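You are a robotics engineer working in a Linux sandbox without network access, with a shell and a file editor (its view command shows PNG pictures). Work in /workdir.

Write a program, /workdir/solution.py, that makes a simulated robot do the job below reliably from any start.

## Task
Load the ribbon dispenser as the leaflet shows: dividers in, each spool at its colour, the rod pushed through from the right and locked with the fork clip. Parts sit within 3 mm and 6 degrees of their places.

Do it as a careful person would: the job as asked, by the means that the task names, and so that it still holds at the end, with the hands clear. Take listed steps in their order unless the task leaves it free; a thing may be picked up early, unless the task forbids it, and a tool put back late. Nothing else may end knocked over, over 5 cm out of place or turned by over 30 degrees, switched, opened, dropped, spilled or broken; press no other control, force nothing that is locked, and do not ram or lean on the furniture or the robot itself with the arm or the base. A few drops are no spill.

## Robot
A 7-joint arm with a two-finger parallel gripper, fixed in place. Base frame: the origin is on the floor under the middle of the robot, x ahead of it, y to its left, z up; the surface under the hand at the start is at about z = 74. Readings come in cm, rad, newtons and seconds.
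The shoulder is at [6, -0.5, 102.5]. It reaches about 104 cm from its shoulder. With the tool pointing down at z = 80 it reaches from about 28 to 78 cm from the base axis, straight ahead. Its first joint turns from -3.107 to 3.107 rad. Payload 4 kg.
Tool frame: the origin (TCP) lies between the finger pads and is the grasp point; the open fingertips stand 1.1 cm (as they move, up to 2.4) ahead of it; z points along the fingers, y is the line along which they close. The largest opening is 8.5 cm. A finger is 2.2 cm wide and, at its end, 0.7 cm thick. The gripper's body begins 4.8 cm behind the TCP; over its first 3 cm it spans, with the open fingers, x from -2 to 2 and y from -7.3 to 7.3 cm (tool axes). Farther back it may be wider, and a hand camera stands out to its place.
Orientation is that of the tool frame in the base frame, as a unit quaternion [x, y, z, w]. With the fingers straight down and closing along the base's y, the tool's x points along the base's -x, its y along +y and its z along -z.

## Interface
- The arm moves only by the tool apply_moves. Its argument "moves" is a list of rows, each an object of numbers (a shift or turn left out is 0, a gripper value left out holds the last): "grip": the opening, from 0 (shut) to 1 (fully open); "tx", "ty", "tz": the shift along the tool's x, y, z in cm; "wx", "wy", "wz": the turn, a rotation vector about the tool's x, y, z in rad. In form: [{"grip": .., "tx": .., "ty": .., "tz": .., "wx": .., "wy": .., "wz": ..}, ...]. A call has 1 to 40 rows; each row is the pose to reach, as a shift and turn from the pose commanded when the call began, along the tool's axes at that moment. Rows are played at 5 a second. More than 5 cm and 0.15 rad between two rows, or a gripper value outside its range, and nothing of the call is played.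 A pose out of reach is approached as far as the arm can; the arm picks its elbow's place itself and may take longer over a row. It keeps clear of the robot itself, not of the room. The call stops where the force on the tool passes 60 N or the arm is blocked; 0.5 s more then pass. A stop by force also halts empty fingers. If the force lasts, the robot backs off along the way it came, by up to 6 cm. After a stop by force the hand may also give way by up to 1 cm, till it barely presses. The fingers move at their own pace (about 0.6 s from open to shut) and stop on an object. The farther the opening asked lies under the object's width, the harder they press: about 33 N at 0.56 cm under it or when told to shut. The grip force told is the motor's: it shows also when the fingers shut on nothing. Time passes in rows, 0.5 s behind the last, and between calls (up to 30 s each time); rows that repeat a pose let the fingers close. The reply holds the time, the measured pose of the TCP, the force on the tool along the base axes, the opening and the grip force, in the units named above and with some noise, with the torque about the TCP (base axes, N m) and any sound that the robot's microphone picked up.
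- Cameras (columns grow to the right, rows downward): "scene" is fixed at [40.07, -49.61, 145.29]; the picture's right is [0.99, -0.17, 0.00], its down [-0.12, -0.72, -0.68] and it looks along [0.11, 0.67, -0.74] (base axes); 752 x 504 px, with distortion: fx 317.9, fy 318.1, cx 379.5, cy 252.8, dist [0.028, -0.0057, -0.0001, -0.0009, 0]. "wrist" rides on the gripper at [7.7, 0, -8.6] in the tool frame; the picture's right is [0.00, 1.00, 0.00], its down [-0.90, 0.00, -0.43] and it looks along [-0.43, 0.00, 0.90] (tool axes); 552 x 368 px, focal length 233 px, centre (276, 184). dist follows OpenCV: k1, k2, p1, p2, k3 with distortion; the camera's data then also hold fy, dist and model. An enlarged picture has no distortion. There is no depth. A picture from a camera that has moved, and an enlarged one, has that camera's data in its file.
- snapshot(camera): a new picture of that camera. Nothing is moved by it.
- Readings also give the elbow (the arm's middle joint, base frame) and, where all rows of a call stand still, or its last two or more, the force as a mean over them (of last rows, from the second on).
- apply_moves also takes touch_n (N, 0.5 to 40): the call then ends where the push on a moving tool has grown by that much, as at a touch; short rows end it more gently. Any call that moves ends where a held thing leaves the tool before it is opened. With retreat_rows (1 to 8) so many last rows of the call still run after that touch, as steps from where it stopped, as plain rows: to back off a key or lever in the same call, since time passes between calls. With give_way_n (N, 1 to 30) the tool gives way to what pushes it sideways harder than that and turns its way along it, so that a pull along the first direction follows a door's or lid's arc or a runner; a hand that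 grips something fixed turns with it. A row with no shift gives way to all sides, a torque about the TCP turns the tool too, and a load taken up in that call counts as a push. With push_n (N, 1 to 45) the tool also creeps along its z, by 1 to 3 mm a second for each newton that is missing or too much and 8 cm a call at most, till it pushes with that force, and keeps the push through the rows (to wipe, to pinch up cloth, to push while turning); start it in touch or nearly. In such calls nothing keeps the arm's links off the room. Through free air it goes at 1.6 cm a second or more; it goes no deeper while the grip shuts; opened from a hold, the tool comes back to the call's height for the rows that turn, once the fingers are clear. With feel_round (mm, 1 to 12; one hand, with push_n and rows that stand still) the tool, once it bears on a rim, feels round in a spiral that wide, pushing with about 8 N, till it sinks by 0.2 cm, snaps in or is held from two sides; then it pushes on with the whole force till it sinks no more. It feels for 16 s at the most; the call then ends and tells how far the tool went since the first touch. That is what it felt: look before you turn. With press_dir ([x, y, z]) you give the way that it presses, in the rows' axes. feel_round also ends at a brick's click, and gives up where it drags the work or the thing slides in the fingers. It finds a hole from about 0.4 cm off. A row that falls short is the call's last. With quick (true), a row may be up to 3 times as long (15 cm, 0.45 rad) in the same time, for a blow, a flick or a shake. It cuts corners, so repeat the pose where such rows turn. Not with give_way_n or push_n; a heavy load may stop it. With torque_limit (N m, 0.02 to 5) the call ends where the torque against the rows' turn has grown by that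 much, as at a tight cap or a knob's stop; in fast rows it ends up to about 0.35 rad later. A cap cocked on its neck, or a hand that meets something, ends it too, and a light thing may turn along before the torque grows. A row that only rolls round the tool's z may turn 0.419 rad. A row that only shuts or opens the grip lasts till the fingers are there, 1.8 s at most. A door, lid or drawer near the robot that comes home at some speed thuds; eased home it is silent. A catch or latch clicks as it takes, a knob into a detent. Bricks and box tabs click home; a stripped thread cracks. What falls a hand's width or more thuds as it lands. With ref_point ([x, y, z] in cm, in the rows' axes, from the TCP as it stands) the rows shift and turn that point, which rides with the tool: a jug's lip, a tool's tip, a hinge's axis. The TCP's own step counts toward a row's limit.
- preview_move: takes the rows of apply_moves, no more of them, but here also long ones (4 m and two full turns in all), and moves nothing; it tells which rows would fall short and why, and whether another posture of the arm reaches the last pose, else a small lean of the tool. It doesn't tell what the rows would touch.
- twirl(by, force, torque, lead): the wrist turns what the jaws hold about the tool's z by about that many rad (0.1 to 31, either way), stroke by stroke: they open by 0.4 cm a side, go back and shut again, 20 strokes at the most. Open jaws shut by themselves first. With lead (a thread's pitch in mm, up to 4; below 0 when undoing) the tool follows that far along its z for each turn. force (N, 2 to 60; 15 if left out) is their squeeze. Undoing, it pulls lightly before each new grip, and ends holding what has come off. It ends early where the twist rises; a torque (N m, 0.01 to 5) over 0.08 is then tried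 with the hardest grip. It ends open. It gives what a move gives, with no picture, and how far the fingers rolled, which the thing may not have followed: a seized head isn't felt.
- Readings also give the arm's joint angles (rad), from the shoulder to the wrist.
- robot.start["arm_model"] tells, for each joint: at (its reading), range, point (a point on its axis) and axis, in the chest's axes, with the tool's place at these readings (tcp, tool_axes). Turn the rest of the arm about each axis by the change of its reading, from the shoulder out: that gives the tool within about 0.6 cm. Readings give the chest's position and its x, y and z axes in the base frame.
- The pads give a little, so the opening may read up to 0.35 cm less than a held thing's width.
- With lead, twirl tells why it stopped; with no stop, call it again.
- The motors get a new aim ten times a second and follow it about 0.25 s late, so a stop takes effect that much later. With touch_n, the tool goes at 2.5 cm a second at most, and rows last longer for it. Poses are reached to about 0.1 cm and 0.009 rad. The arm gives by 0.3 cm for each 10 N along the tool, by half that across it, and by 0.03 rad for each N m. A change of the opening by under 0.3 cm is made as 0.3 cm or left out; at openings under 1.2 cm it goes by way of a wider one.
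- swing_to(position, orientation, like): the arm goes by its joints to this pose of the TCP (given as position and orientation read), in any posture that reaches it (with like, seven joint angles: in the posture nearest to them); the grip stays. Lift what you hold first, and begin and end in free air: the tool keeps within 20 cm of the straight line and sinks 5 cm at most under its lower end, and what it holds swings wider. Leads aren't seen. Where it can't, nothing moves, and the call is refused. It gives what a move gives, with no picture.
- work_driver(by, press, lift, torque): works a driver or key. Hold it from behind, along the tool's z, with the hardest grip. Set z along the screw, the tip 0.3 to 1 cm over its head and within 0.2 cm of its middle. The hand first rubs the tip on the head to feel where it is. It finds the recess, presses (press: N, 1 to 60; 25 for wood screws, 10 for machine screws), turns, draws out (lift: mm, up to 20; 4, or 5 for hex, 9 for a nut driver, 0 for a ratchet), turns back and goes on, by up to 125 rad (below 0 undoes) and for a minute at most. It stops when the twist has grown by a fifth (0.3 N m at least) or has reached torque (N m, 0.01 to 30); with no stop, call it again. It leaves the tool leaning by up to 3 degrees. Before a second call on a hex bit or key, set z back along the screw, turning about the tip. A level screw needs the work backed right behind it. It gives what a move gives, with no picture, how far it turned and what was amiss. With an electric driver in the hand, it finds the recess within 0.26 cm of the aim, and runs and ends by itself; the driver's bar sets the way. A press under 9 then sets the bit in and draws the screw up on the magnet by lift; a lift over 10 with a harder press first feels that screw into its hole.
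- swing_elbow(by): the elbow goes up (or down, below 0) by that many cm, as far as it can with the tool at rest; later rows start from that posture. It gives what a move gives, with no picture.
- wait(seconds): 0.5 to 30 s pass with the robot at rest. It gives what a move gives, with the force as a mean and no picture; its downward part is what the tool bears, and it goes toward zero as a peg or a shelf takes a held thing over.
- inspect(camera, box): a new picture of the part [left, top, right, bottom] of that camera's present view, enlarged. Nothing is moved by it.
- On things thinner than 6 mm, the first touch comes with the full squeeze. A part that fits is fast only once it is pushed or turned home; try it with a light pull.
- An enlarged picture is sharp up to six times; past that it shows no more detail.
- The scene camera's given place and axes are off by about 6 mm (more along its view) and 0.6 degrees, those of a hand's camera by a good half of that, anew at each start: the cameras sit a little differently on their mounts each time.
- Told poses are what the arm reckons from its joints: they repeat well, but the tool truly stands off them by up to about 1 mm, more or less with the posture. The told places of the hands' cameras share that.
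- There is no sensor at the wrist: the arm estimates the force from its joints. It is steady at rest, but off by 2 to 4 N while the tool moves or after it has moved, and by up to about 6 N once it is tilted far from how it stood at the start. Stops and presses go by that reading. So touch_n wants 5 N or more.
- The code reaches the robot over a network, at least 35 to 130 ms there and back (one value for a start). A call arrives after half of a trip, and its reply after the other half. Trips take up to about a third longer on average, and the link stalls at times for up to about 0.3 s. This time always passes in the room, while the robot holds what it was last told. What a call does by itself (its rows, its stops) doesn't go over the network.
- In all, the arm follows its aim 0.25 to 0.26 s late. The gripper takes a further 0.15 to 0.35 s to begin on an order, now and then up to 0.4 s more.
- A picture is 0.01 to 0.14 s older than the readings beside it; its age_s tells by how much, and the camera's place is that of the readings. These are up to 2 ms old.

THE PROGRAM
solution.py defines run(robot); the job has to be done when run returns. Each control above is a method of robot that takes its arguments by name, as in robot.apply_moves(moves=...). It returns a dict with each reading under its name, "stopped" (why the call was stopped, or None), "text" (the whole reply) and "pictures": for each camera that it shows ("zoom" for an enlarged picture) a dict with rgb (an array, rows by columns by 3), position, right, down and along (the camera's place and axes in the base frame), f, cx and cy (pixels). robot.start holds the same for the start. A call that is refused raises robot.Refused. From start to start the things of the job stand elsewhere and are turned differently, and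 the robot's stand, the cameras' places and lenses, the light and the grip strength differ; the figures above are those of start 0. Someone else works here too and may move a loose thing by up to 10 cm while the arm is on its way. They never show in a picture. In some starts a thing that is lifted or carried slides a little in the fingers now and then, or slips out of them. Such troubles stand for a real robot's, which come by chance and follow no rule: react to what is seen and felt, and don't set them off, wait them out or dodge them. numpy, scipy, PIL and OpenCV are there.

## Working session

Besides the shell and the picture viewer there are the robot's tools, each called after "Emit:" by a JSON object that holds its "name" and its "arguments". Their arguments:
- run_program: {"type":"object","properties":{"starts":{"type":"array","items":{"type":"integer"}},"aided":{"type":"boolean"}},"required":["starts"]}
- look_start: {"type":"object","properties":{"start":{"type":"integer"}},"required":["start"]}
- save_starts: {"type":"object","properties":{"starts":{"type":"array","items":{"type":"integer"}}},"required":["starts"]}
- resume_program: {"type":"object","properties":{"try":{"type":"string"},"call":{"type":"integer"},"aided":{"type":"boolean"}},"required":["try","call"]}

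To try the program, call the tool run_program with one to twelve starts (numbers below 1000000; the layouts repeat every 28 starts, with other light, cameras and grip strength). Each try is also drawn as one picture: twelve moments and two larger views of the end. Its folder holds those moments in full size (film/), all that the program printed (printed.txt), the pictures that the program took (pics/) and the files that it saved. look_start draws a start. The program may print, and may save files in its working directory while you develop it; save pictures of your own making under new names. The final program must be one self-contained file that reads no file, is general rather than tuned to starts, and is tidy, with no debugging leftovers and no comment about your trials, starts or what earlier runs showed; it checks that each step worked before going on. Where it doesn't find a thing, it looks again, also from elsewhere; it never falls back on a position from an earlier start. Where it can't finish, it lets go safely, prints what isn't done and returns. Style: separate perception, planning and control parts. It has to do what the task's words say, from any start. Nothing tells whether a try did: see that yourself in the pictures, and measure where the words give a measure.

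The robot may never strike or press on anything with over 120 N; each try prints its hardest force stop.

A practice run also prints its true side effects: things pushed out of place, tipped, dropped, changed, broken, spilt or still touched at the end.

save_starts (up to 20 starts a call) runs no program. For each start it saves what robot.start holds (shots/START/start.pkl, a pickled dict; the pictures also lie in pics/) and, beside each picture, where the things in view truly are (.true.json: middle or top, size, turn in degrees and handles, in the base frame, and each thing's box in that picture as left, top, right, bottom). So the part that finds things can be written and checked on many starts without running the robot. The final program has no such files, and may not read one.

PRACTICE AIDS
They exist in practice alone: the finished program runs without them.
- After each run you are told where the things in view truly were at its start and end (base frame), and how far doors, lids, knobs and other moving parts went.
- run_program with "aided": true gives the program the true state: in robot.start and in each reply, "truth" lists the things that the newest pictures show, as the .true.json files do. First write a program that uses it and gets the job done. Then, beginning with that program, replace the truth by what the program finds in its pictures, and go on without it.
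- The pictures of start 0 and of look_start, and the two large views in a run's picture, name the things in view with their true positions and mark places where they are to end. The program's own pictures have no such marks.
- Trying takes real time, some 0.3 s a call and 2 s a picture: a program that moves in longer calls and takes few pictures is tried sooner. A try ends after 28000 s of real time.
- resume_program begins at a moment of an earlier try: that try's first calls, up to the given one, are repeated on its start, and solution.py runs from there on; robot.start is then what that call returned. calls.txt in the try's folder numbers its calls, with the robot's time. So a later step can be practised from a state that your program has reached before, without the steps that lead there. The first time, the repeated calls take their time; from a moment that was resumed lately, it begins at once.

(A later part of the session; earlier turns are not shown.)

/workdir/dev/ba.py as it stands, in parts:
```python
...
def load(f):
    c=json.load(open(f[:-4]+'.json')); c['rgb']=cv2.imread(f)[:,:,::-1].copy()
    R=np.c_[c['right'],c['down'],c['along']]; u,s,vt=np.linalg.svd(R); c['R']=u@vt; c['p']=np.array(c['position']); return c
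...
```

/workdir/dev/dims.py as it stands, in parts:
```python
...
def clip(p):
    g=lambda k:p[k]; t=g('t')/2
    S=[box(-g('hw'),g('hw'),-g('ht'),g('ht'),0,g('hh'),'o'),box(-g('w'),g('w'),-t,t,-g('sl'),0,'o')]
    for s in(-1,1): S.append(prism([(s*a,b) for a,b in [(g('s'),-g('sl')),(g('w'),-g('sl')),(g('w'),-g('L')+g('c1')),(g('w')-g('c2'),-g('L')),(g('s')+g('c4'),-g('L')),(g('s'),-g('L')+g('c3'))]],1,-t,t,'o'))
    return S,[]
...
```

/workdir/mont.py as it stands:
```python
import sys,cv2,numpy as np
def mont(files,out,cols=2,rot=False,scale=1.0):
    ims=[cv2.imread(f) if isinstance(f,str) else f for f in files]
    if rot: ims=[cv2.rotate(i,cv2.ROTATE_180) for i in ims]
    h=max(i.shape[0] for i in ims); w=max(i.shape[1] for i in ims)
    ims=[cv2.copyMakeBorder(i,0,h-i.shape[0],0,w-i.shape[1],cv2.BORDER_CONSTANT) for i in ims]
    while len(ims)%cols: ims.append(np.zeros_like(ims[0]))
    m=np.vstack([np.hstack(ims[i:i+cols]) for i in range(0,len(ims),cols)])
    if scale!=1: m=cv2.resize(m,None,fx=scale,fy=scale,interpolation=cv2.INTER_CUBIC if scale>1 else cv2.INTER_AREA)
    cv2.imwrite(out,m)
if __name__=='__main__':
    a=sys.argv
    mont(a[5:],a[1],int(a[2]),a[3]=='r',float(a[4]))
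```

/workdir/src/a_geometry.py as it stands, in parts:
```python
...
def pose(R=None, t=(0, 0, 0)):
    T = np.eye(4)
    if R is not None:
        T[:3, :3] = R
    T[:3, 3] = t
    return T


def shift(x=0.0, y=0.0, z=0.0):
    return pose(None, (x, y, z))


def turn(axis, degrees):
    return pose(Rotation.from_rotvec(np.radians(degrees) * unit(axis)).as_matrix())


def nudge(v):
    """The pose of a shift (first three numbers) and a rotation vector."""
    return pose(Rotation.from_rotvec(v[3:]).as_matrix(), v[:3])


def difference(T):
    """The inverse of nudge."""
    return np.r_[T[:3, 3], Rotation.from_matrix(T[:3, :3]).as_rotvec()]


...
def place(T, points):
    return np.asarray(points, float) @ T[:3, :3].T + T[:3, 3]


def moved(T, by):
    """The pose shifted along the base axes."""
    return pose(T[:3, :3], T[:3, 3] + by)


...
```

```bash
cd /workdir && ls runs/005_start1/pics | head -80; ls runs/007_start1 runs/007_start1/pics | head -50; head -40 all.txt; cat dev/e4.py
```

```text
000_scene.json
000_scene.png
000_wrist.json
000_wrist.png
005_wrist.json
005_wrist.png
006_zoom.json
006_zoom.png
007_zoom.json
007_zoom.png
009_wrist.json
009_wrist.png
010_zoom.json
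010_zoom.png
013_wrist.json
013_wrist.png
014_zoom.json
014_zoom.png
019_wrist.json
019_wrist.png
020_zoom.json
020_zoom.png
025_wrist.json
025_wrist.png
026_zoom.json
026_zoom.png
031_wrist.json
031_wrist.png
032_zoom.json
032_zoom.png
037_wrist.json
037_wrist.png
038_zoom.json
038_zoom.png
039_zoom.json
039_zoom.png
040_zoom.json
040_zoom.png
047_wrist.json
047_wrist.png
048_zoom.json
048_zoom.png
053_wrist.json
053_wrist.png
054_zoom.json
054_zoom.png
059_wrist.json
059_wrist.png
060_zoom.json
060_zoom.png
067_wrist.json
067_wrist.png
068_zoom.json
068_zoom.png
069_zoom.json
069_zoom.png
070_zoom.json
070_zoom.png
075_wrist.json
075_wrist.png
076_zoom.json
076_zoom.png
077_zoom.json
077_zoom.png
082_wrist.json
082_wrist.png
083_zoom.json
083_zoom.png
runs/007_start1:
calls.txt
data.pkl
film
film.png
pics
printed.txt
solution.py

runs/007_start1/pics:
000_scene.json
000_scene.png
000_wrist.json
000_wrist.png
004_wrist.json
004_wrist.png
006_zoom.json
006_zoom.png
008_zoom.json
008_zoom.png
011_zoom.json
011_zoom.png
013_zoom.json
013_zoom.png
015_zoom.json
015_zoom.png
021_zoom.json
021_zoom.png
023_zoom.json
023_zoom.png
025_zoom.json
025_zoom.png
031_zoom.json
031_zoom.png
036_zoom.json
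036_zoom.png
038_zoom.json
038_zoom.png
041_zoom.json
041_zoom.png
0 [41.69, 19.44, 105.66] [0.0, 1.0, 0.0, 0.0] [0.01, -0.01, 102.48] [ 40.07 -49.61 145.29] [ 0.1144  0.6678 -0.7355] 317.9
     white ribbon dispenser [65.8, -8.4, 76.9] [20.5, 9.2, 5.9] -86.0 0 [74.0, 79.9]
     red ribbon spool [51.3, 0.6, 77.1] [4.9, 4.9, 2.2] 164.0 90 [74.6, 79.5]
     yellow ribbon spool [55.7, 16.1, 77.1] [4.9, 4.9, 2.2] 164.0 90 [74.6, 79.5]
     green ribbon spool [49.9, -4.6, 77.1] [4.9, 4.9, 2.2] 164.0 90 [74.6, 79.5]
     blue ribbon spool [54.3, 10.9, 77.1] [4.9, 4.9, 2.2] 164.0 90 [74.6, 79.5]
     pink ribbon spool [52.8, 5.8, 77.1] [4.9, 4.9, 2.2] 164.0 90 [74.6, 79.5]
     black divider [78.2, -1.5, 77.3] [0.4, 5.9, 5.4] -92.0 0 [74.6, 80.0]
     black divider [78.0, -6.0, 77.3] [0.4, 5.9, 5.4] -92.0 0 [74.6, 80.0]
     black divider [77.9, -10.5, 77.3] [0.4, 5.9, 5.4] -92.0 0 [74.6, 80.0]
     black divider [77.8, -15.0, 77.3] [0.4, 5.9, 5.4] -92.0 0 [74.6, 80.0]
     orange fork clip [64.7, 13.1, 74.5] [1.2, 3.0, 6.4] -145.0 85 [73.6, 75.3]
     spindle rod [45.3, -20.0, 76.5] [2.4, 2.4, 20.2] -32.0 90 [75.1, 77.8]
     spool rest [52.8, 5.8, 74.6] [27.0, 5.2, 1.2] -106.0 0 [74.0, 75.2]
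1 [38.39, 17.04, 99.96] [0.0, 1.0, 0.0, 0.0] [-0.01, -0.01, 102.5] [  5.45 -49.89 129.36] [ 0.7714  0.1991 -0.6044] 305.7
     white ribbon dispenser [61.6, -5.9, 76.9] [20.5, 9.2, 5.9] -94.0 0 [74.0, 79.9]
     red ribbon spool [46.4, 1.4, 77.1] [4.9, 4.9, 2.2] -169.0 90 [74.6, 79.5]
     yellow ribbon spool [43.2, 17.3, 77.1] [4.9, 4.9, 2.2] -169.0 90 [74.6, 79.5]
     green ribbon spool [47.4, -3.9, 77.1] [4.9, 4.9, 2.2] -169.0 90 [74.6, 79.5]
     blue ribbon spool [44.3, 12.0, 77.1] [4.9, 4.9, 2.2] -169.0 90 [74.6, 79.5]
     pink ribbon spool [45.3, 6.7, 77.1] [4.9, 4.9, 2.2] -169.0 90 [74.6, 79.5]
     black divider [73.6, 2.5, 77.3] [0.4, 5.9, 5.4] -90.0 0 [74.6, 80.0]
     black divider [73.6, -2.0, 77.3] [0.4, 5.9, 5.4] -90.0 0 [74.6, 80.0]
     black divider [73.6, -6.5, 77.3] [0.4, 5.9, 5.4] -90.0 0 [74.6, 80.0]
     black divider [73.6, -11.0, 77.3] [0.4, 5.9, 5.4] -90.0 0 [74.6, 80.0]
     orange fork clip [67.7, 13.4, 74.5] [1.2, 3.0, 6.4] 175.0 85 [73.6, 75.3]
     spindle rod [44.5, -21.1, 76.5] [2.4, 2.4, 20.2] -10.0 90 [75.1, 77.8]
     spool rest [45.3, 6.7, 74.6] [27.0, 5.2, 1.2] -79.0 0 [74.0, 75.2]
2 [35.76, -26.01, 107.99] [0.001, 1.0, 0.0, 0.0] [0.01, 0.01, 102.49] [ 39.89 -49.68 145.12] [-0.1635  0.4559 -0.8749] 292.0
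     white ribbon dispenser [66.2, -7.5, 76.9] [20.5, 9.2, 5.9] -80.0 0 [74.0, 79.9]
     red ribbon spool [53.2, 0.4, 77.1] [4.9, 4.9, 2.2] -168.0 90 [74.6, 79.5]
     yellow ribbon spool [49.8, 16.2, 77.1] [4.9, 4.9, 2.2] -168.0 90 [74.6, 79.5]
     green ribbon spool [54.3, -4.9, 77.1] [4.9, 4.9, 2.2] -168.0 90 [74.6, 79.5]
     blue ribbon spool [51.0, 10.9, 77.1] [4.9, 4.9, 2.2] -168.0 90 [74.6, 79.5]
     pink ribbon spool [52.1, 5.6, 77.1] [4.9, 4.9, 2.2] -168.0 90 [74.6, 79.5]
     black divider [78.1, 2.1, 77.3] [0.4, 5.9, 5.4] -91.0 0 [74.6, 80.0]
     black divider [78.0, -2.4, 77.3] [0.4, 5.9, 5.4] -91.0 0 [74.6, 80.0]
     black divider [77.9, -6.9, 77.3] [0.4, 5.9, 5.4] -91.0 0 [74.6, 80.0]
     black divider [77.8, -11.4, 77.3] [0.4, 5.9, 5.4] -91.0 0 [74.6, 80.0]
     orange fork clip [69.7, 13.4, 74.5] [1.2, 3.0, 6.4] 0.0 85 [73.6, 75.3]
import pickle
def run(robot):
    a=Arm(robot); T=truth(robot.start); t=T['white ribbon dispenser'][0]
    yaw=(t['yaw']+90+90)%180-90
    D=np.array([*t['centre'][:2],74]); Q=Rz(yaw); data=[]
    W=lambda x,y,z: D+Q@np.array([x,y,z])
    def keep(o,tag): data.append(dict(tag=tag,pic=list(o['pictures'].values())[0],o={k:a.o[k] for k in('position','orientation','width','joint angles')},keys=list(o)))
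    a.show=lambda *x:None
    def look(yw,tilt,dist,zs=(1.8,),tg=(0,0,2)):
        R=Q@Rz(yw)@Ry(tilt)@DOWN; c=W(*tg)-dist*(R@CAM_R[:,2]); a.go(c-R@CAM_P,R,hold=2)
        for z in zs: keep(a.zoom(W(*tg),z),'disp')
    a.go([a.p[0],a.p[1],max(a.p[2],100)]); p,R=cam_pose([57,D[1],118],[57,D[1],74],[-1,0,0]); a.swing(p,R)
    keep(robot.snapshot(camera='wrist'),'over')
    look(180,25.5,20); look(180,0,21); look(100,0,21); look(90,25.5,20);look(90,-35,19,(3,),(0,-7,3))
    a.go(a.p+[0,0,8]);look(180,0,24,()); look(260,0,21); look(270,25.5,20); look(270,-35,19,(3,),(0,7,3))
    a.go(a.p+[0,0,8]);look(180,0,24,()); look(180,55,21,(1.8,))
    a.go([50,D[1],100],Rz(180)@DOWN); a.go([42,D[1]-5,100],hold=2)
    for g in (1,0.6,0.3):
        a.go(a.p,grip=g,hold=5); keep(robot.inspect(camera='wrist',box=[276-120,180,276+120,340]),'pad')
    pickle.dump(dict(data=data,truth=robot.start['truth']),open('data.pkl','wb')); print(data[0]['keys'])
```

View /workdir/start0/pics/000_scene.png

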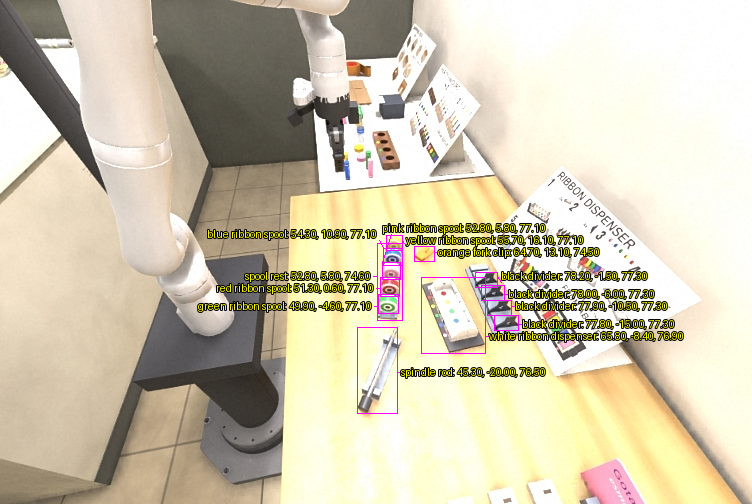

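```bash
cd /workdir && python3 mont.py pics/m1.png 3 n 1.0 runs/007_start1/pics/004_wrist.png runs/007_start0/pics/004_wrist.png runs/007_start12/pics/004_wrist.png runs/007_start1/pics/006_zoom.png runs/007_start1/pics/008_zoom.png runs/007_start1/pics/015_zoom.png runs/007_start1/pics/025_zoom.png runs/007_start1/pics/031_zoom.png runs/007_start1/pics/038_zoom.png; python3 -c "
import json;print(json.dumps(json.load(open('shots/1/pics/000_scene.true.json')))[:1500])"
```

```text
{"time_s": 0.0, "things": [{"name": "white ribbon dispenser", "centre": [61.6, -5.9, 76.9], "size": [20.5, 9.2, 5.9], "yaw": -94.0, "tilt": 0, "foot_top_z": [74.0, 79.9], "box": [231, 247, 315, 291]}, {"name": "red ribbon spool", "centre": [46.4, 1.4, 77.1], "size": [4.9, 4.9, 2.2], "yaw": -169.0, "tilt": 90, "foot_top_z": [74.6, 79.5], "box": [197, 288, 220, 310]}, {"name": "yellow ribbon spool", "centre": [43.2, 17.3, 77.1], "size": [4.9, 4.9, 2.2], "yaw": -169.0, "tilt": 90, "foot_top_z": [74.6, 79.5], "box": [127, 286, 153, 308]}, {"name": "green ribbon spool", "centre": [47.4, -3.9, 77.1], "size": [4.9, 4.9, 2.2], "yaw": -169.0, "tilt": 90, "foot_top_z": [74.6, 79.5], "box": [222, 289, 242, 311]}, {"name": "blue ribbon spool", "centre": [44.3, 12.0, 77.1], "size": [4.9, 4.9, 2.2], "yaw": -169.0, "tilt": 90, "foot_top_z": [74.6, 79.5], "box": [151, 286, 175, 309]}, {"name": "pink ribbon spool", "centre": [45.3, 6.7, 77.1], "size": [4.9, 4.9, 2.2], "yaw": -169.0, "tilt": 90, "foot_top_z": [74.6, 79.5], "box": [174, 287, 198, 310]}, {"name": "black divider", "centre": [73.6, 2.5, 77.3], "size": [0.4, 5.9, 5.4], "yaw": -90.0, "tilt": 0, "foot_top_z": [74.6, 80.0], "box": [262, 226, 274, 247]}, {"name": "black divider", "centre": [73.6, -2.0, 77.3], "size": [0.4, 5.9, 5.4], "yaw": -90.0, "tilt":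 0, "foot_top_z": [74.6, 80.0], "box": [276, 227, 287, 250]}, {"name": "black divider", "centre": [73.6, -6.5, 77.3], "size": [0.4, 5.9, 5.4], "yaw": -90.0, "tilt": 0, "foot_top_z": [7
```

View /workdir/pics/m1.png

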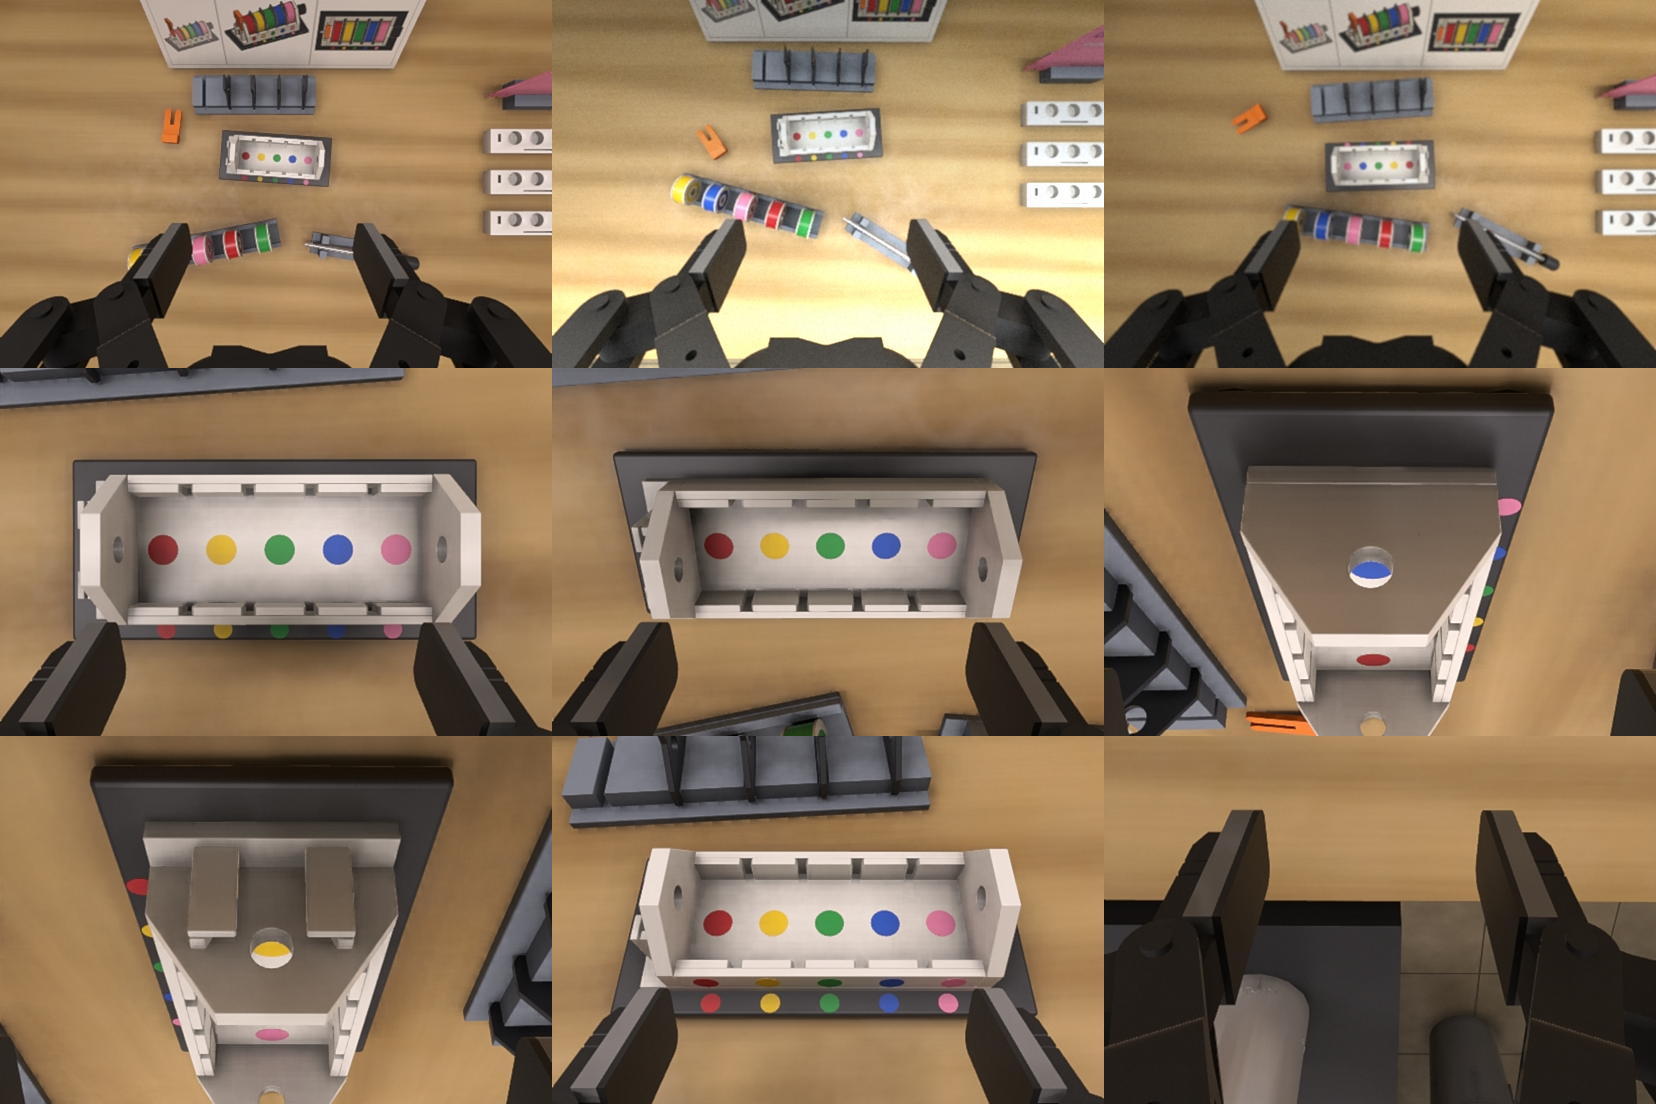

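```bash
cd /workdir && cat > dev/xlib.py <<'EOF'
import pickle
HAND_DOWN = np.diag([1.,-1,-1,1])
def rd(o): return pose(Rotation.from_quat(o['orientation']).as_matrix(), o['position'])
class A2:
    def __init__(s,robot):
        s.r=robot; s.o=robot.start; s.T=rd(s.o); s.t=0
    def rows(s,path,step,ang,grip):
        rows=[]; last=s.T
        for T in path:
            d=difference(inv(last)@T); n=int(max(np.linalg.norm(d[:3])/step,np.linalg.norm(d[3:])/ang))+1
            for k in range(1,n+1):
                v=difference(inv(s.T)@last@nudge(d*k/n)); r=dict(zip(('tx','ty','tz','wx','wy','wz'),map(float,v)))
                if grip is not None: r['grip']=float(grip/8.52) if grip<8.5 else 1.0
                rows.append(r)
            last=T
        return rows
    def go(s,*path,step=4,ang=0.14,grip=None,hold=1,tag=None,**kw):
        rows=s.rows(path,step,ang,grip)
        s.o=o=s.r.apply_moves(moves=rows+[rows[-1]]*hold,**kw); s.T=path[-1]
        if tag or o['stopped']: s.show(tag)
        if o['stopped'] or 'push_n' in kw or 'give_way_n' in kw: s.T=rd(o)
        return o
    def grip(s,w,tag=None): 
        s.o=s.r.apply_moves(moves=[dict(grip=float(min(1,w/8.52)))]*2)
        if tag: s.show(tag)
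    def show(s,tag):
        o=s.o; e=rd(o)[:3,3]-s.T[:3,3]; a=np.degrees(difference(rd(o)@inv(s.T))[3:])
        extra=[l for l in o['text'].split('\n') if l.split(':')[0] not in ('time','position','orientation','force','moment','width','gripper_force','joint angles','elbow','chest position','chest axes',"joints allow a turn about the tool's z of")]
        print(tag,o['time'],'err',np.round(e,2),np.round(a,1),'F',o['force'],'w',o['width'],o['gripper_force'],o['stopped'],[x[:200] for x in extra])
    def swing(s,T,like):
        s.o=s.r.swing_to(position=[float(v) for v in T[:3,3]],orientation=[float(v) for v in Rotation.from_matrix(T[:3,:3]).as_quat()],like=like); s.T=T
    def zoom(s,target,k):
        c=s.T[:3,3]+s.T[:3,:3]@CAM_P; v=(s.T[:3,:3]@CAM_R).T@(np.array(target)-c)
        u=276+233.2*v[0]/v[2]; w=184+233.2*v[1]/v[2]; a=276/k;b=184/k
        u=np.clip(u,a,552-a); w=np.clip(w,b,368-b)
        return s.r.inspect(camera='wrist',box=[float(u-a),float(w-b),float(u+a),float(w+b)])
CAM_P=np.array([7.7,0,-8.6]); CAM_R=np.array([[0,1,0],[-0.9023,0,-0.4311],[-0.4311,0,0.9023]]).T
def truth(o):
    T={}
    for t in o['truth']: T.setdefault(t['name'],[]).append(t)
    return T
def up(T,h): return moved(T,[0,0,h])
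def disp_frame(T,flip=False):
    t=T['white ribbon dispenser'][0]; yaw=(t['yaw']+180)%180-90+180*flip
    return shift(*t['centre'][:2],74)@turn(EZ,yaw)@shift(0,-0.24,0)
EOF
cat > dev/x1.py <<'EOF'
def run(robot):
    a=A2(robot); T=truth(robot.start); D=disp_frame(T)
    a.swing(shift(57,-5,100)@turn(EY,-20)@HAND_DOWN,[0,0.7,0,1.3,0,1.0,0])
    G=shift(0,0,3.8)@turn(EY,-20)@HAND_DOWN@shift(0,0,-2.4)
    for i,t in enumerate(T['black divider']):
        P=shift(*t['centre'][:2],74+REST_FLOOR)@turn(EZ,t['yaw']+90)
        a.go(up(P@G,5),grip=1.6); a.go(P@G,step=2,tag='at')
        a.grip(0,'shut'); a.go(up(P@G,6),step=2,tag='lift')
        a.zoom(place(a.T,[0,0,3.5]),2.5)
        S=D@shift(0,SLOT_Y[i]+[0,0.1,0.2,0][i],FLOOR_Z)
        a.go(up(S@G,5.5),up(S@G,2.2),hold=2,tag='over'); a.zoom(place(a.T,[0,0,4.5]),2.5)
        a.go(up(S@G,-0.3),step=0.3,hold=0,touch_n=6,tag='in')
        print(' left',np.round((inv(S@G)@rd(a.o))[:3,3],2),np.round(rd(a.o)[2,3]-(S@G)[2,3],2))
        a.go(a.T,tag='still')
        a.grip(1.6,'open'); a.go(up(a.T,7),tag='up')
    a.zoom(D[:3,3],1.5)
EOF
cat src/*.py dev/xlib.py dev/x1.py > solution.py
```

```text
(no output)
```

Emit:
{"name": "run_program", "arguments": {"starts": [1], "aided": true}}

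```text
start 1: the program ran to its end; ended at 64 s after 46 calls; force stops 0; side effects: none; picture: runs/008_start1/film.png
truly, at the start (base frame, cm): white ribbon dispenser middle [61.6, -5.9, 76.9], turned -94.0 degrees; red ribbon spool middle [46.4, 1.4, 77.1], turned -169.0 degrees; yellow ribbon spool middle [43.2, 17.3, 77.1], turned -169.0 degrees; green ribbon spool middle [47.4, -3.9, 77.1], turned -169.0 degrees; blue ribbon spool middle [44.3, 12.0, 77.1], turned -169.0 degrees; pink ribbon spool middle [45.3, 6.7, 77.1], turned -169.0 degrees; black divider middle [73.6, 2.5, 77.3], turned -90.0 degrees; black divider middle [73.6, -2.0, 77.3], turned -90.0 degrees; black divider middle [73.6, -6.5, 77.3], turned -90.0 degrees; black divider middle [73.6, -11.0, 77.3], turned -90.0 degrees; orange fork clip middle [67.7, 13.4, 74.5], turned 175.0 degrees; spindle rod middle [44.5, -21.1, 76.5], turned -10.0 degrees; spool rest middle [45.3, 6.7, 74.6], turned -79.0 degrees
truly, at the end (base frame, cm): white ribbon dispenser middle [61.6, -5.9, 76.9], turned -94.0 degrees; red ribbon spool middle [46.4, 1.4, 77.1], turned -169.0 degrees; yellow ribbon spool middle [43.2, 17.3, 77.1], turned -169.0 degrees; green ribbon spool middle [47.4, -3.9, 77.1], turned -169.0 degrees; blue ribbon spool middle [44.3, 12.0, 77.1], turned -169.0 degrees; pink ribbon spool middle [45.3, 6.7, 77.1], turned -169.0 degrees; black divider middle [61.9, -1.9, 78.2], turned -94.0 degrees; black divider middle [61.8, -4.8, 78.2], turned -94.0 degrees; black divider middle [61.4, -9.7, 76.8], turned 86.0 degrees; black divider middle [61.2, -12.0, 78.9], turned -94.0 degrees; orange fork clip middle [67.7, 13.4, 74.5], turned 175.0 degrees; spindle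 rod middle [44.5, -21.1, 76.5], turned -10.0 degrees; divider rest middle [73.6, -2.0, 74.9], turned -90.0 degrees; rod rest middle [44.7, -20.1, 75.4], turned -100.0 degrees; spool rest middle [45.3, 6.7, 74.6], turned -79.0 degrees; leaflet middle [88.2, -7.0, 87.3], turned -90.0 degrees
63, 0.53, 0.34]']
open 35.4 err [-0.04  0.01 -0.01] [0. 0. 0.] F [1.2, 0.4, -0.2] w 1.6 0.0 None ['mean force: [1.17, 0.52, -0.06]']
up 36.6 err [-0.08  0.02  0.01] [0. 0. 0.] F [1.2, 1.2, -0.7] w 1.6 0.1 None []
at 39.7 err [-0.11  0.01 -0.01] [ 0.1 -0.  -0.1] F [0.2, 1.4, 0.2] w 1.6 0.0 None []
shut 41.1 err [-0.12  0.    0.  ] [ 0.1 -0.  -0.1] F [0.2, 1.4, 0.1] w 0.4 18.9 None ['mean force: [0.2, 1.43, 0.14]']
lift 42.5 err [-0.08 -0.02 -0.03] [ 0.1 -0.  -0.1] F [1.8, 0.7, -1.6] w 0.4 19.5 None []
over 44.6 err [-0.15  0.02 -0.02] [ 0.2  0.2 -0.2] F [1.0, 0.6, 0.2] w 0.4 19.3 None ['mean force: [1.1, 0.48, 0.02]']
in 46.5 err [0.   0.02 1.83] [ 0.1 -0.2 -0. ] F [-0.6, 0.3, 0.6] w 0.4 19.4 stopped in row 5: the force on the tool changed by as much as was asked; the commanded pose now lies on the row's line, as far along as the tool got ["stopped in row 5: the force on the tool changed by as much as was asked; the commanded pose now lies on the row's line, as far along as the tool got"]
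 left [ 0.52 -0.02 -1.44] 1.53
still 47.5 err [-0.09 -0.02  0.  ] [0. 0. 0.] F [0.2, 0.3, 0.9] w 0.4 19.6 None ['mean force: [0.03, 0.43, 0.89]']
open 48.7 err [-0.08 -0.02  0.  ] [0. 0. 0.] F [0.2, 0.3, 0.8] w 1.6 0.0 None ['mean force: [0.16, 0.39, 0.77]']
up 49.9 err [-0.11  0.03  0.07] [0. 0. 0.] F [0.8, -1.2, 0.3] w 1.6 0.2 None []
at 52.9 err [-0.09 -0.02 -0.02] [ 0.2  0.3 -0.2] F [1.0, 0.9, -0.1] w 1.6 0.0 None []
shut 54.3 err [-0.09 -0.02 -0.03] [ 0.2  0.3 -0.2] F [1.1, 0.8, -0.1] w 0.4 19.4 None ['mean force: [0.98, 0.83, -0.04]']
lift 55.8 err [-0.07 -0.06 -0.03] [ 0.2  0.3 -0.2] F [0.8, -0.4, 0.6] w 0.4 19.2 None []
over 57.9 err [-0.11  0.01 -0.04] [-0.1  0.2 -0.2] F [-0.2, 0.2, 0.6] w 0.4 19.6 None ['mean force: [0.59, 0.18, 0.08]']
in 59.9 err [-0.03 -0.07  1.57] [-0.1  0.3 -0.1] F [-0.2, 1.1, 1.5] w 0.4 19.4 stopped in row 6: the force on the tool changed by as much as was asked; the commanded pose now lies on the row's line, as far along as the tool got ["stopped in row 6: the force on the tool changed by as much as was asked; the commanded pose now lies on the row's line, as far along as the tool got"]
 left [ 0.41  0.07 -1.21] 1.27
still 61.0 err [-0.01  0.04  0.02] [-0.1 -0.1 -0. ] F [0.5, -0.5, 0.9] w 0.4 19.4 None ['mean force: [0.33, 0.03, 1.14]']
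open 62.4 err [-0.01  0.05  0.01] [-0.1 -0.1 -0. ] F [-0.1, 1.4, 0.3] w 1.6 0.1 None ['mean force: [0.12, 0.75, 0.59]']
up 63.6 err [-0.06  0.09  0.1 ] [-0.1 -0.1 -0. ] F [1.4, 0.3, -0.2] w 1.6 0.1 None []
```

```bash
cd /workdir && head -20 runs/008_start1/printed.txt | cut -c1-220; ls runs/008_start1/pics/*zoom.png; python3 mont.py pics/m1.png 3 n 1.0 runs/008_start1/pics/*zoom.png
```

```text
at 11.3 err [-0.04  0.   -0.01] [-0.2 -0.   0.2] F [0.6, 1.0, 1.9] w 1.6 0.0 None []
shut 12.7 err [-0.03  0.    0.01] [-0.2 -0.   0.2] F [0.6, 1.1, 2.0] w 0.4 19.3 None ['mean force: [0.61, 1.03, 1.86]']
lift 14.1 err [-0.06  0.05  0.04] [-0.2 -0.   0.2] F [0.8, 0.9, 0.5] w 0.4 19.3 None []
over 16.4 err [-0.    0.    0.01] [-0.1  0.1 -0.1] F [2.0, 0.6, -0.1] w 0.4 19.2 None ['mean force: [2.22, 0.58, -0.51]']
in 19.5 err [0.04 0.01 0.3 ] [-0.1  0.1 -0.1] F [1.1, 1.1, 0.7] w 0.4 18.8 stopped in row 9: the force on the tool changed by as much as was asked; the commanded pose now lies on the row's line, as far along as the tool 
 left [ 0.04 -0.02  0.01] 0.0
still 20.5 err [ 0.01 -0.01  0.  ] [0. 0. 0.] F [1.3, 1.4, 0.0] w 0.4 19.4 None ['mean force: [1.22, 1.28, 0.12]']
open 21.9 err [ 0.01 -0.01  0.  ] [0. 0. 0.] F [1.3, 1.3, -0.2] w 1.6 0.1 None ['mean force: [1.26, 1.29, -0.12]']
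up 23.1 err [-0.07 -0.04  0.04] [0. 0. 0.] F [0.9, 0.5, 1.0] w 1.6 0.1 None []
at 26.3 err [-0.11  0.   -0.01] [-0.  -0.1  0.2] F [-0.1, 0.1, 0.5] w 1.6 0.1 None []
shut 27.7 err [0.01 0.02 0.  ] [-0.  -0.1  0.2] F [0.2, 0.5, 0.5] w 0.4 19.1 None ['mean force: [0.15, 0.42, 0.48]']
lift 29.1 err [-0.09  0.   -0.03] [-0.  -0.1  0.2] F [0.7, 0.3, -0.4] w 0.4 19.6 None []
over 31.2 err [-0.1  -0.01 -0.02] [ 0.1 -0.1  0.3] F [0.7, -0.8, -0.4] w 0.4 19.2 None ['mean force: [0.58, -1.13, -0.54]']
in 33.0 err [ 0.03 -0.02  1.84] [ 0.1 -0.1  0.3] F [0.4, 0.6, 0.6] w 0.4 19.1 stopped in row 5: the force on the tool changed by as much as was asked; the commanded pose now lies on the row's line, as far along as the to
 left [ 0.56  0.01 -1.44] 1.54
still 34.0 err [0. 0. 0.] [0. 0. 0.] F [0.8, 0.6, 0.3] w 0.4 19.3 None ['mean force: [0.63, 0.53, 0.34]']
open 35.4 err [-0.04  0.01 -0.01] [0. 0. 0.] F [1.2, 0.4, -0.2] w 1.6 0.0 None ['mean force: [1.17, 0.52, -0.06]']
up 36.6 err [-0.08  0.02  0.01] [0. 0. 0.] F [1.2, 1.2, -0.7] w 1.6 0.1 None []
at 39.7 err [-0.11  0.01 -0.01] [ 0.1 -0.  -0.1] F [0.2, 1.4, 0.2] w 1.6 0.0 None []
shut 41.1 err [-0.12  0.    0.  ] [ 0.1 -0.  -0.1] F [0.2, 1.4, 0.1] w 0.4 18.9 None ['mean force: [0.2, 1.43, 0.14]']
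runs/008_start1/pics/008_zoom.png
runs/008_start1/pics/010_zoom.png
runs/008_start1/pics/021_zoom.png
runs/008_start1/pics/024_zoom.png
runs/008_start1/pics/035_zoom.png
runs/008_start1/pics/037_zoom.png
runs/008_start1/pics/048_zoom.png
runs/008_start1/pics/050_zoom.png
runs/008_start1/pics/056_zoom.png
```

View /workdir/pics/m1.png

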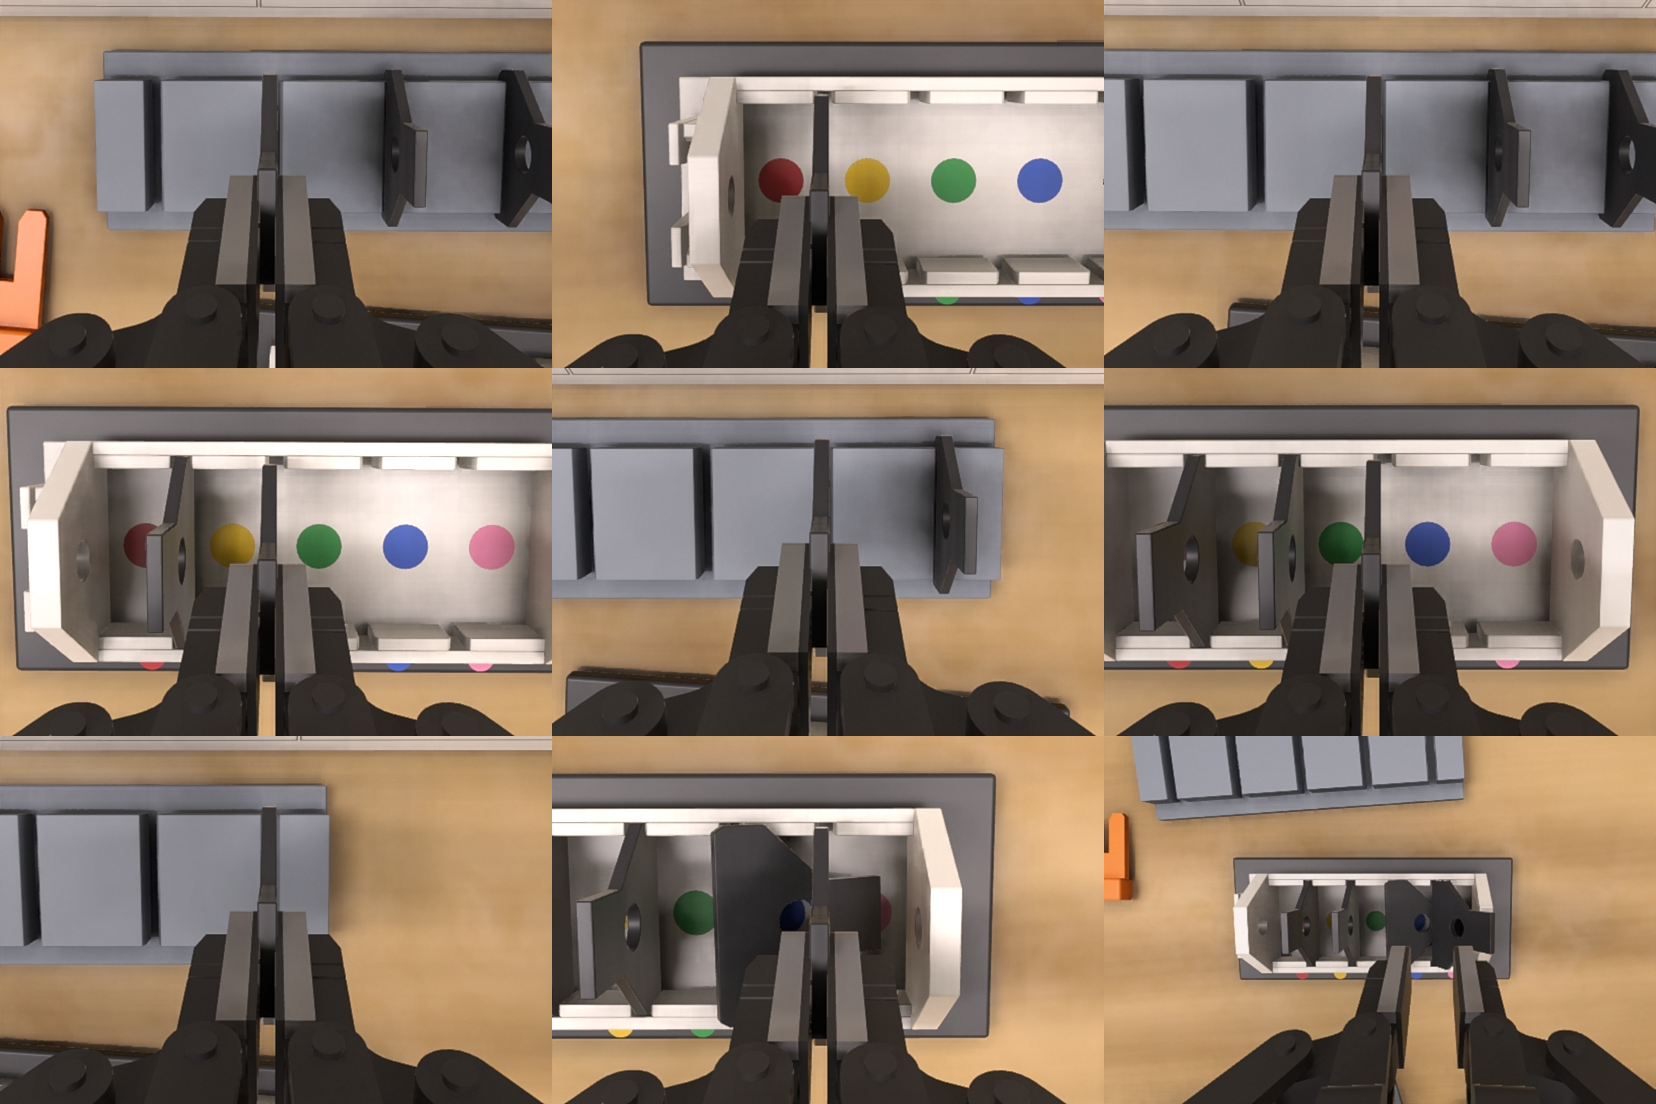

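```bash
cd /workdir && cat >> dev/xlib.py <<'EOF'
def exact(a,T,n=3,tag=None):
    errs=[]
    for k in range(n):
        e=difference(inv(rd(a.o))@T); errs.append((round(float(np.linalg.norm(e[:3])),3),round(float(np.degrees(np.linalg.norm(e[3:]))),2)))
        if errs[-1][0]<0.03 and errs[-1][1]<0.15: break
        a.go(a.T@nudge(e),hold=1)
    e=difference(inv(rd(a.o))@T); errs.append((round(float(np.linalg.norm(e[:3])),3),round(float(np.degrees(np.linalg.norm(e[3:]))),2)))
    if tag: print(tag,errs)
EOF
cat > dev/x2.py <<'EOF'
def run(robot):
    a=A2(robot); T=truth(robot.start); D=disp_frame(T)@shift(0,-0.02,0)
    a.swing(shift(57,-5,100)@turn(EY,-20)@HAND_DOWN,[0,0.7,0,1.3,0,1.0,0])
    G=shift(0,0,3.8)@turn(EY,-20)@HAND_DOWN@shift(0,0,-2.4)
    for i,t in enumerate(T['black divider']):
        P=shift(*t['centre'][:2],74+REST_FLOOR)@turn(EZ,t['yaw']+90)
        a.go(up(P@G,5),grip=1.6); a.go(P@G,step=2)
        a.grip(0); a.go(up(P@G,7),step=2)
        S=D@shift(0,SLOT_Y[i],FLOOR_Z)
        a.go(up(S@G,6),up(S@G,2.2),hold=2); exact(a,up(S@G,2.2),tag='ex')
        a.go(up(a.T,-2.5),step=0.3,hold=0,touch_n=6)
        print(' left',np.round((rd(a.o)-S@G)[:3,3],2))
        a.grip(1.6); a.go(up(a.T,7))
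    G=shift(0,0,1.6)@turn(EZ,90)@HAND_DOWN
    for i,c in enumerate(COLOURS):
        t=T[c+' ribbon spool'][0]
        P=shift(*t['centre'])@turn(EZ,t['yaw']+180)
        a.go(up(P@G,12),grip=7); a.go(up(P@G,5));a.zoom(P[:3,3],2.2); a.go(P@G,step=2); exact(a,P@G)
        a.grip(0,'shut'); a.go(up(P@G,10),step=2)
        S=D@shift(0,BAY_Y[i],3.92)
        a.go(up(S@G,8),up(S@G,5.8),hold=2); exact(a,up(S@G,5.8),tag='ex'); a.zoom(place(a.T,[0,0,3.5]),2.0)
        a.go(up(a.T,-6.2),step=0.4,hold=0,touch_n=6)
        print(' left',np.round((rd(a.o)-S@G)[:3,3],2))
        a.grip(6); a.go(up(a.T,9))
    a.go(D@shift(-4,0,13)@turn(EY,-25)@HAND_DOWN,grip=8.5)
    a.zoom(D[:3,3],1.5)
EOF
cat src/*.py dev/xlib.py dev/x2.py > solution.py
```

```text
(no output)
```

Emit:
{"name": "run_program", "arguments": {"starts": [1], "aided": true}}

```text
start 1: the program ran to its end; ended at 200 s after 130 calls; force stops 0; side effects: none; picture: runs/009_start1/film.png
truly, at the start (base frame, cm): white ribbon dispenser middle [61.6, -5.9, 76.9], turned -94.0 degrees; red ribbon spool middle [46.4, 1.4, 77.1], turned -169.0 degrees; yellow ribbon spool middle [43.2, 17.3, 77.1], turned -169.0 degrees; green ribbon spool middle [47.4, -3.9, 77.1], turned -169.0 degrees; blue ribbon spool middle [44.3, 12.0, 77.1], turned -169.0 degrees; pink ribbon spool middle [45.3, 6.7, 77.1], turned -169.0 degrees; black divider middle [73.6, 2.5, 77.3], turned -90.0 degrees; black divider middle [73.6, -2.0, 77.3], turned -90.0 degrees; black divider middle [73.6, -6.5, 77.3], turned -90.0 degrees; black divider middle [73.6, -11.0, 77.3], turned -90.0 degrees; orange fork clip middle [67.7, 13.4, 74.5], turned 175.0 degrees; spindle rod middle [44.5, -21.1, 76.5], turned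 -10.0 degrees; spool rest middle [45.3, 6.7, 74.6], turned -79.0 degrees
truly, at the end (base frame, cm): white ribbon dispenser middle [61.6, -5.9, 76.9], turned -94.0 degrees; red ribbon spool middle [62.0, -0.5, 78.0], turned 176.0 degrees; yellow ribbon spool middle [61.8, -3.3, 78.0], turned 176.0 degrees; green ribbon spool middle [61.5, -6.1, 78.0], turned 176.0 degrees; blue ribbon spool middle [61.3, -9.0, 78.0], turned 176.0 degrees; pink ribbon spool middle [61.2, -11.7, 78.0], turned 176.0 degrees; black divider middle [61.9, -1.9, 78.2], turned -94.0 degrees; black divider middle [61.7, -4.8, 78.2], turned -94.0 degrees; black divider middle [61.5, -7.6, 78.2], turned -94.0 degrees; black divider middle [61.4, -10.4, 78.2], turned -94.0 degrees; orange fork clip middle [67.7, 13.4, 74.5], turned 175.0 degrees; spindle rod middle [44.5, -21.1, 76.5], turned -10.0 degrees; divider rest middle [73.6, -2.0, 74.9], turned -90.0 degrees; spool rest middle [45.3, 6.7, 74.6], turned -79.0 degrees; rod rest middle [44.7, -20.1, 75.4], turned -100.0 degrees; leaflet middle [88.2, -7.0, 87.3], turned -90.0 degrees
 was asked; the commanded pose now lies on the row's line, as far along as the tool got"]
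 left [ 0.   -0.06  0.07]
shut 110.5 err [ 0.05  0.17 -0.01] [ 0.  -0.3 -0.1] F [0.9, -1.0, 1.7] w 4.88 22.8 None ['mean force: [0.92, -1.09, 1.68]']
ex [(0.033, 0.42), (0.047, 0.31), (0.028, 0.45), (0.04, 0.42)]
None 122.2 err [-0.02  0.14  0.46] [ 0.2 -0.3 -0.4] F [1.9, -0.1, 1.5] w 4.88 23.0 stopped in row 16: the force on the tool changed by as much as was asked; the commanded pose now lies on the row's line, as far along as the tool got ["stopped in row 16: the force on the tool changed by as much as was asked; the commanded pose now lies on the row's line, as far along as the tool got"]
 left [0.02 0.09 0.09]
shut 134.8 err [-0.03 -0.06  0.03] [-0.   0.3  0.1] F [1.3, -0.4, 0.4] w 4.91 22.9 None ['mean force: [1.24, -0.28, 0.44]']
ex [(0.072, 0.36), (0.094, 0.28), (0.041, 0.36), (0.061, 0.36)]
None 146.1 err [ 0.   -0.05  0.4 ] [-0.1  0.1  0.4] F [1.4, -0.7, 2.4] w 4.91 22.9 stopped in row 16: the force on the tool changed by as much as was asked; the commanded pose now lies on the row's line, as far along as the tool got ["stopped in row 16: the force on the tool changed by as much as was asked; the commanded pose now lies on the row's line, as far along as the tool got"]
 left [-0.02  0.04  0.03]
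shut 158.7 err [0.09 0.11 0.09] [ 0.1 -0.1 -0.1] F [0.7, 0.7, -0.2] w 4.91 22.8 None ['mean force: [0.67, 0.79, -0.32]']
ex [(0.041, 0.27), (0.034, 0.31), (0.032, 0.39), (0.021, 0.5)]
None 170.6 err [-0.1   0.02  0.58] [-0.1 -0.1 -0.2] F [2.5, -1.5, 1.6] w 4.91 23.2 stopped in row 16: the force on the tool changed by as much as was asked; the commanded pose now lies on the row's line, as far along as the tool got ["stopped in row 16: the force on the tool changed by as much as was asked; the commanded pose now lies on the row's line, as far along as the tool got"]
 left [-0.12  0.06  0.15]
shut 181.3 err [0.1  0.02 0.04] [-0.   0.2 -0. ] F [1.6, 1.9, 0.8] w 4.88 22.7 None ['mean force: [1.72, 1.96, 0.95]']
ex [(0.122, 0.28), (0.062, 0.28), (0.084, 0.58), (0.034, 0.43)]
None 193.2 err [0.09 0.   0.41] [-0.1  0.1 -0.1] F [0.3, 0.2, 3.6] w 4.88 22.8 stopped in row 16: the force on the tool changed by as much as was asked; the commanded pose now lies on the row's line, as far along as the tool got ["stopped in row 16: the force on the tool changed by as much as was asked; the commanded pose now lies on the row's line, as far along as the tool got"]
 left [0.04 0.05 0.05]
```

```bash
cd /workdir && grep -v stopped runs/009_start1/printed.txt | cut -c1-120 | head -16; python3 mont.py pics/m1.png 4 n 0.8 runs/009_start1/pics/*zoom.png; tail -5 runs/009_start1/calls.txt | cut -c1-200
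```

```text
ex [(0.035, 0.14), (0.042, 0.14), (0.04, 0.14), (0.096, 0.38)]
 left [-0.02 -0.06  0.02]
ex [(0.062, 0.46), (0.067, 0.33), (0.059, 0.4), (0.084, 0.49)]
 left [ 0.01 -0.02  0.02]
ex [(0.065, 0.19), (0.057, 0.07), (0.07, 0.19), (0.058, 0.31)]
 left [ 0.02 -0.05 -0.08]
ex [(0.074, 0.22), (0.076, 0.22), (0.069, 0.3), (0.071, 0.3)]
 left [ 0.05 -0.06  0.04]
shut 86.2 err [0.05 0.08 0.03] [ 0.4  0.1 -0.2] F [1.1, 1.0, 1.3] w 4.91 22.3 None ['mean force: [1.1, 1.09, 1.36]']
ex [(0.078, 0.62), (0.062, 0.31), (0.036, 0.22), (0.053, 0.32)]
 left [ 0.   -0.06  0.07]
shut 110.5 err [ 0.05  0.17 -0.01] [ 0.  -0.3 -0.1] F [0.9, -1.0, 1.7] w 4.88 22.8 None ['mean force: [0.92, -1.09, 1.68
ex [(0.033, 0.42), (0.047, 0.31), (0.028, 0.45), (0.04, 0.42)]
 left [0.02 0.09 0.09]
shut 134.8 err [-0.03 -0.06  0.03] [-0.   0.3  0.1] F [1.3, -0.4, 0.4] w 4.91 22.9 None ['mean force: [1.24, -0.28, 0.44
ex [(0.072, 0.36), (0.094, 0.28), (0.041, 0.36), (0.061, 0.36)]
126 193.2 s apply_moves
127 194.6 s apply_moves
128 196.1 s apply_moves
129 199.4 s apply_moves
130 199.6 s inspect
```

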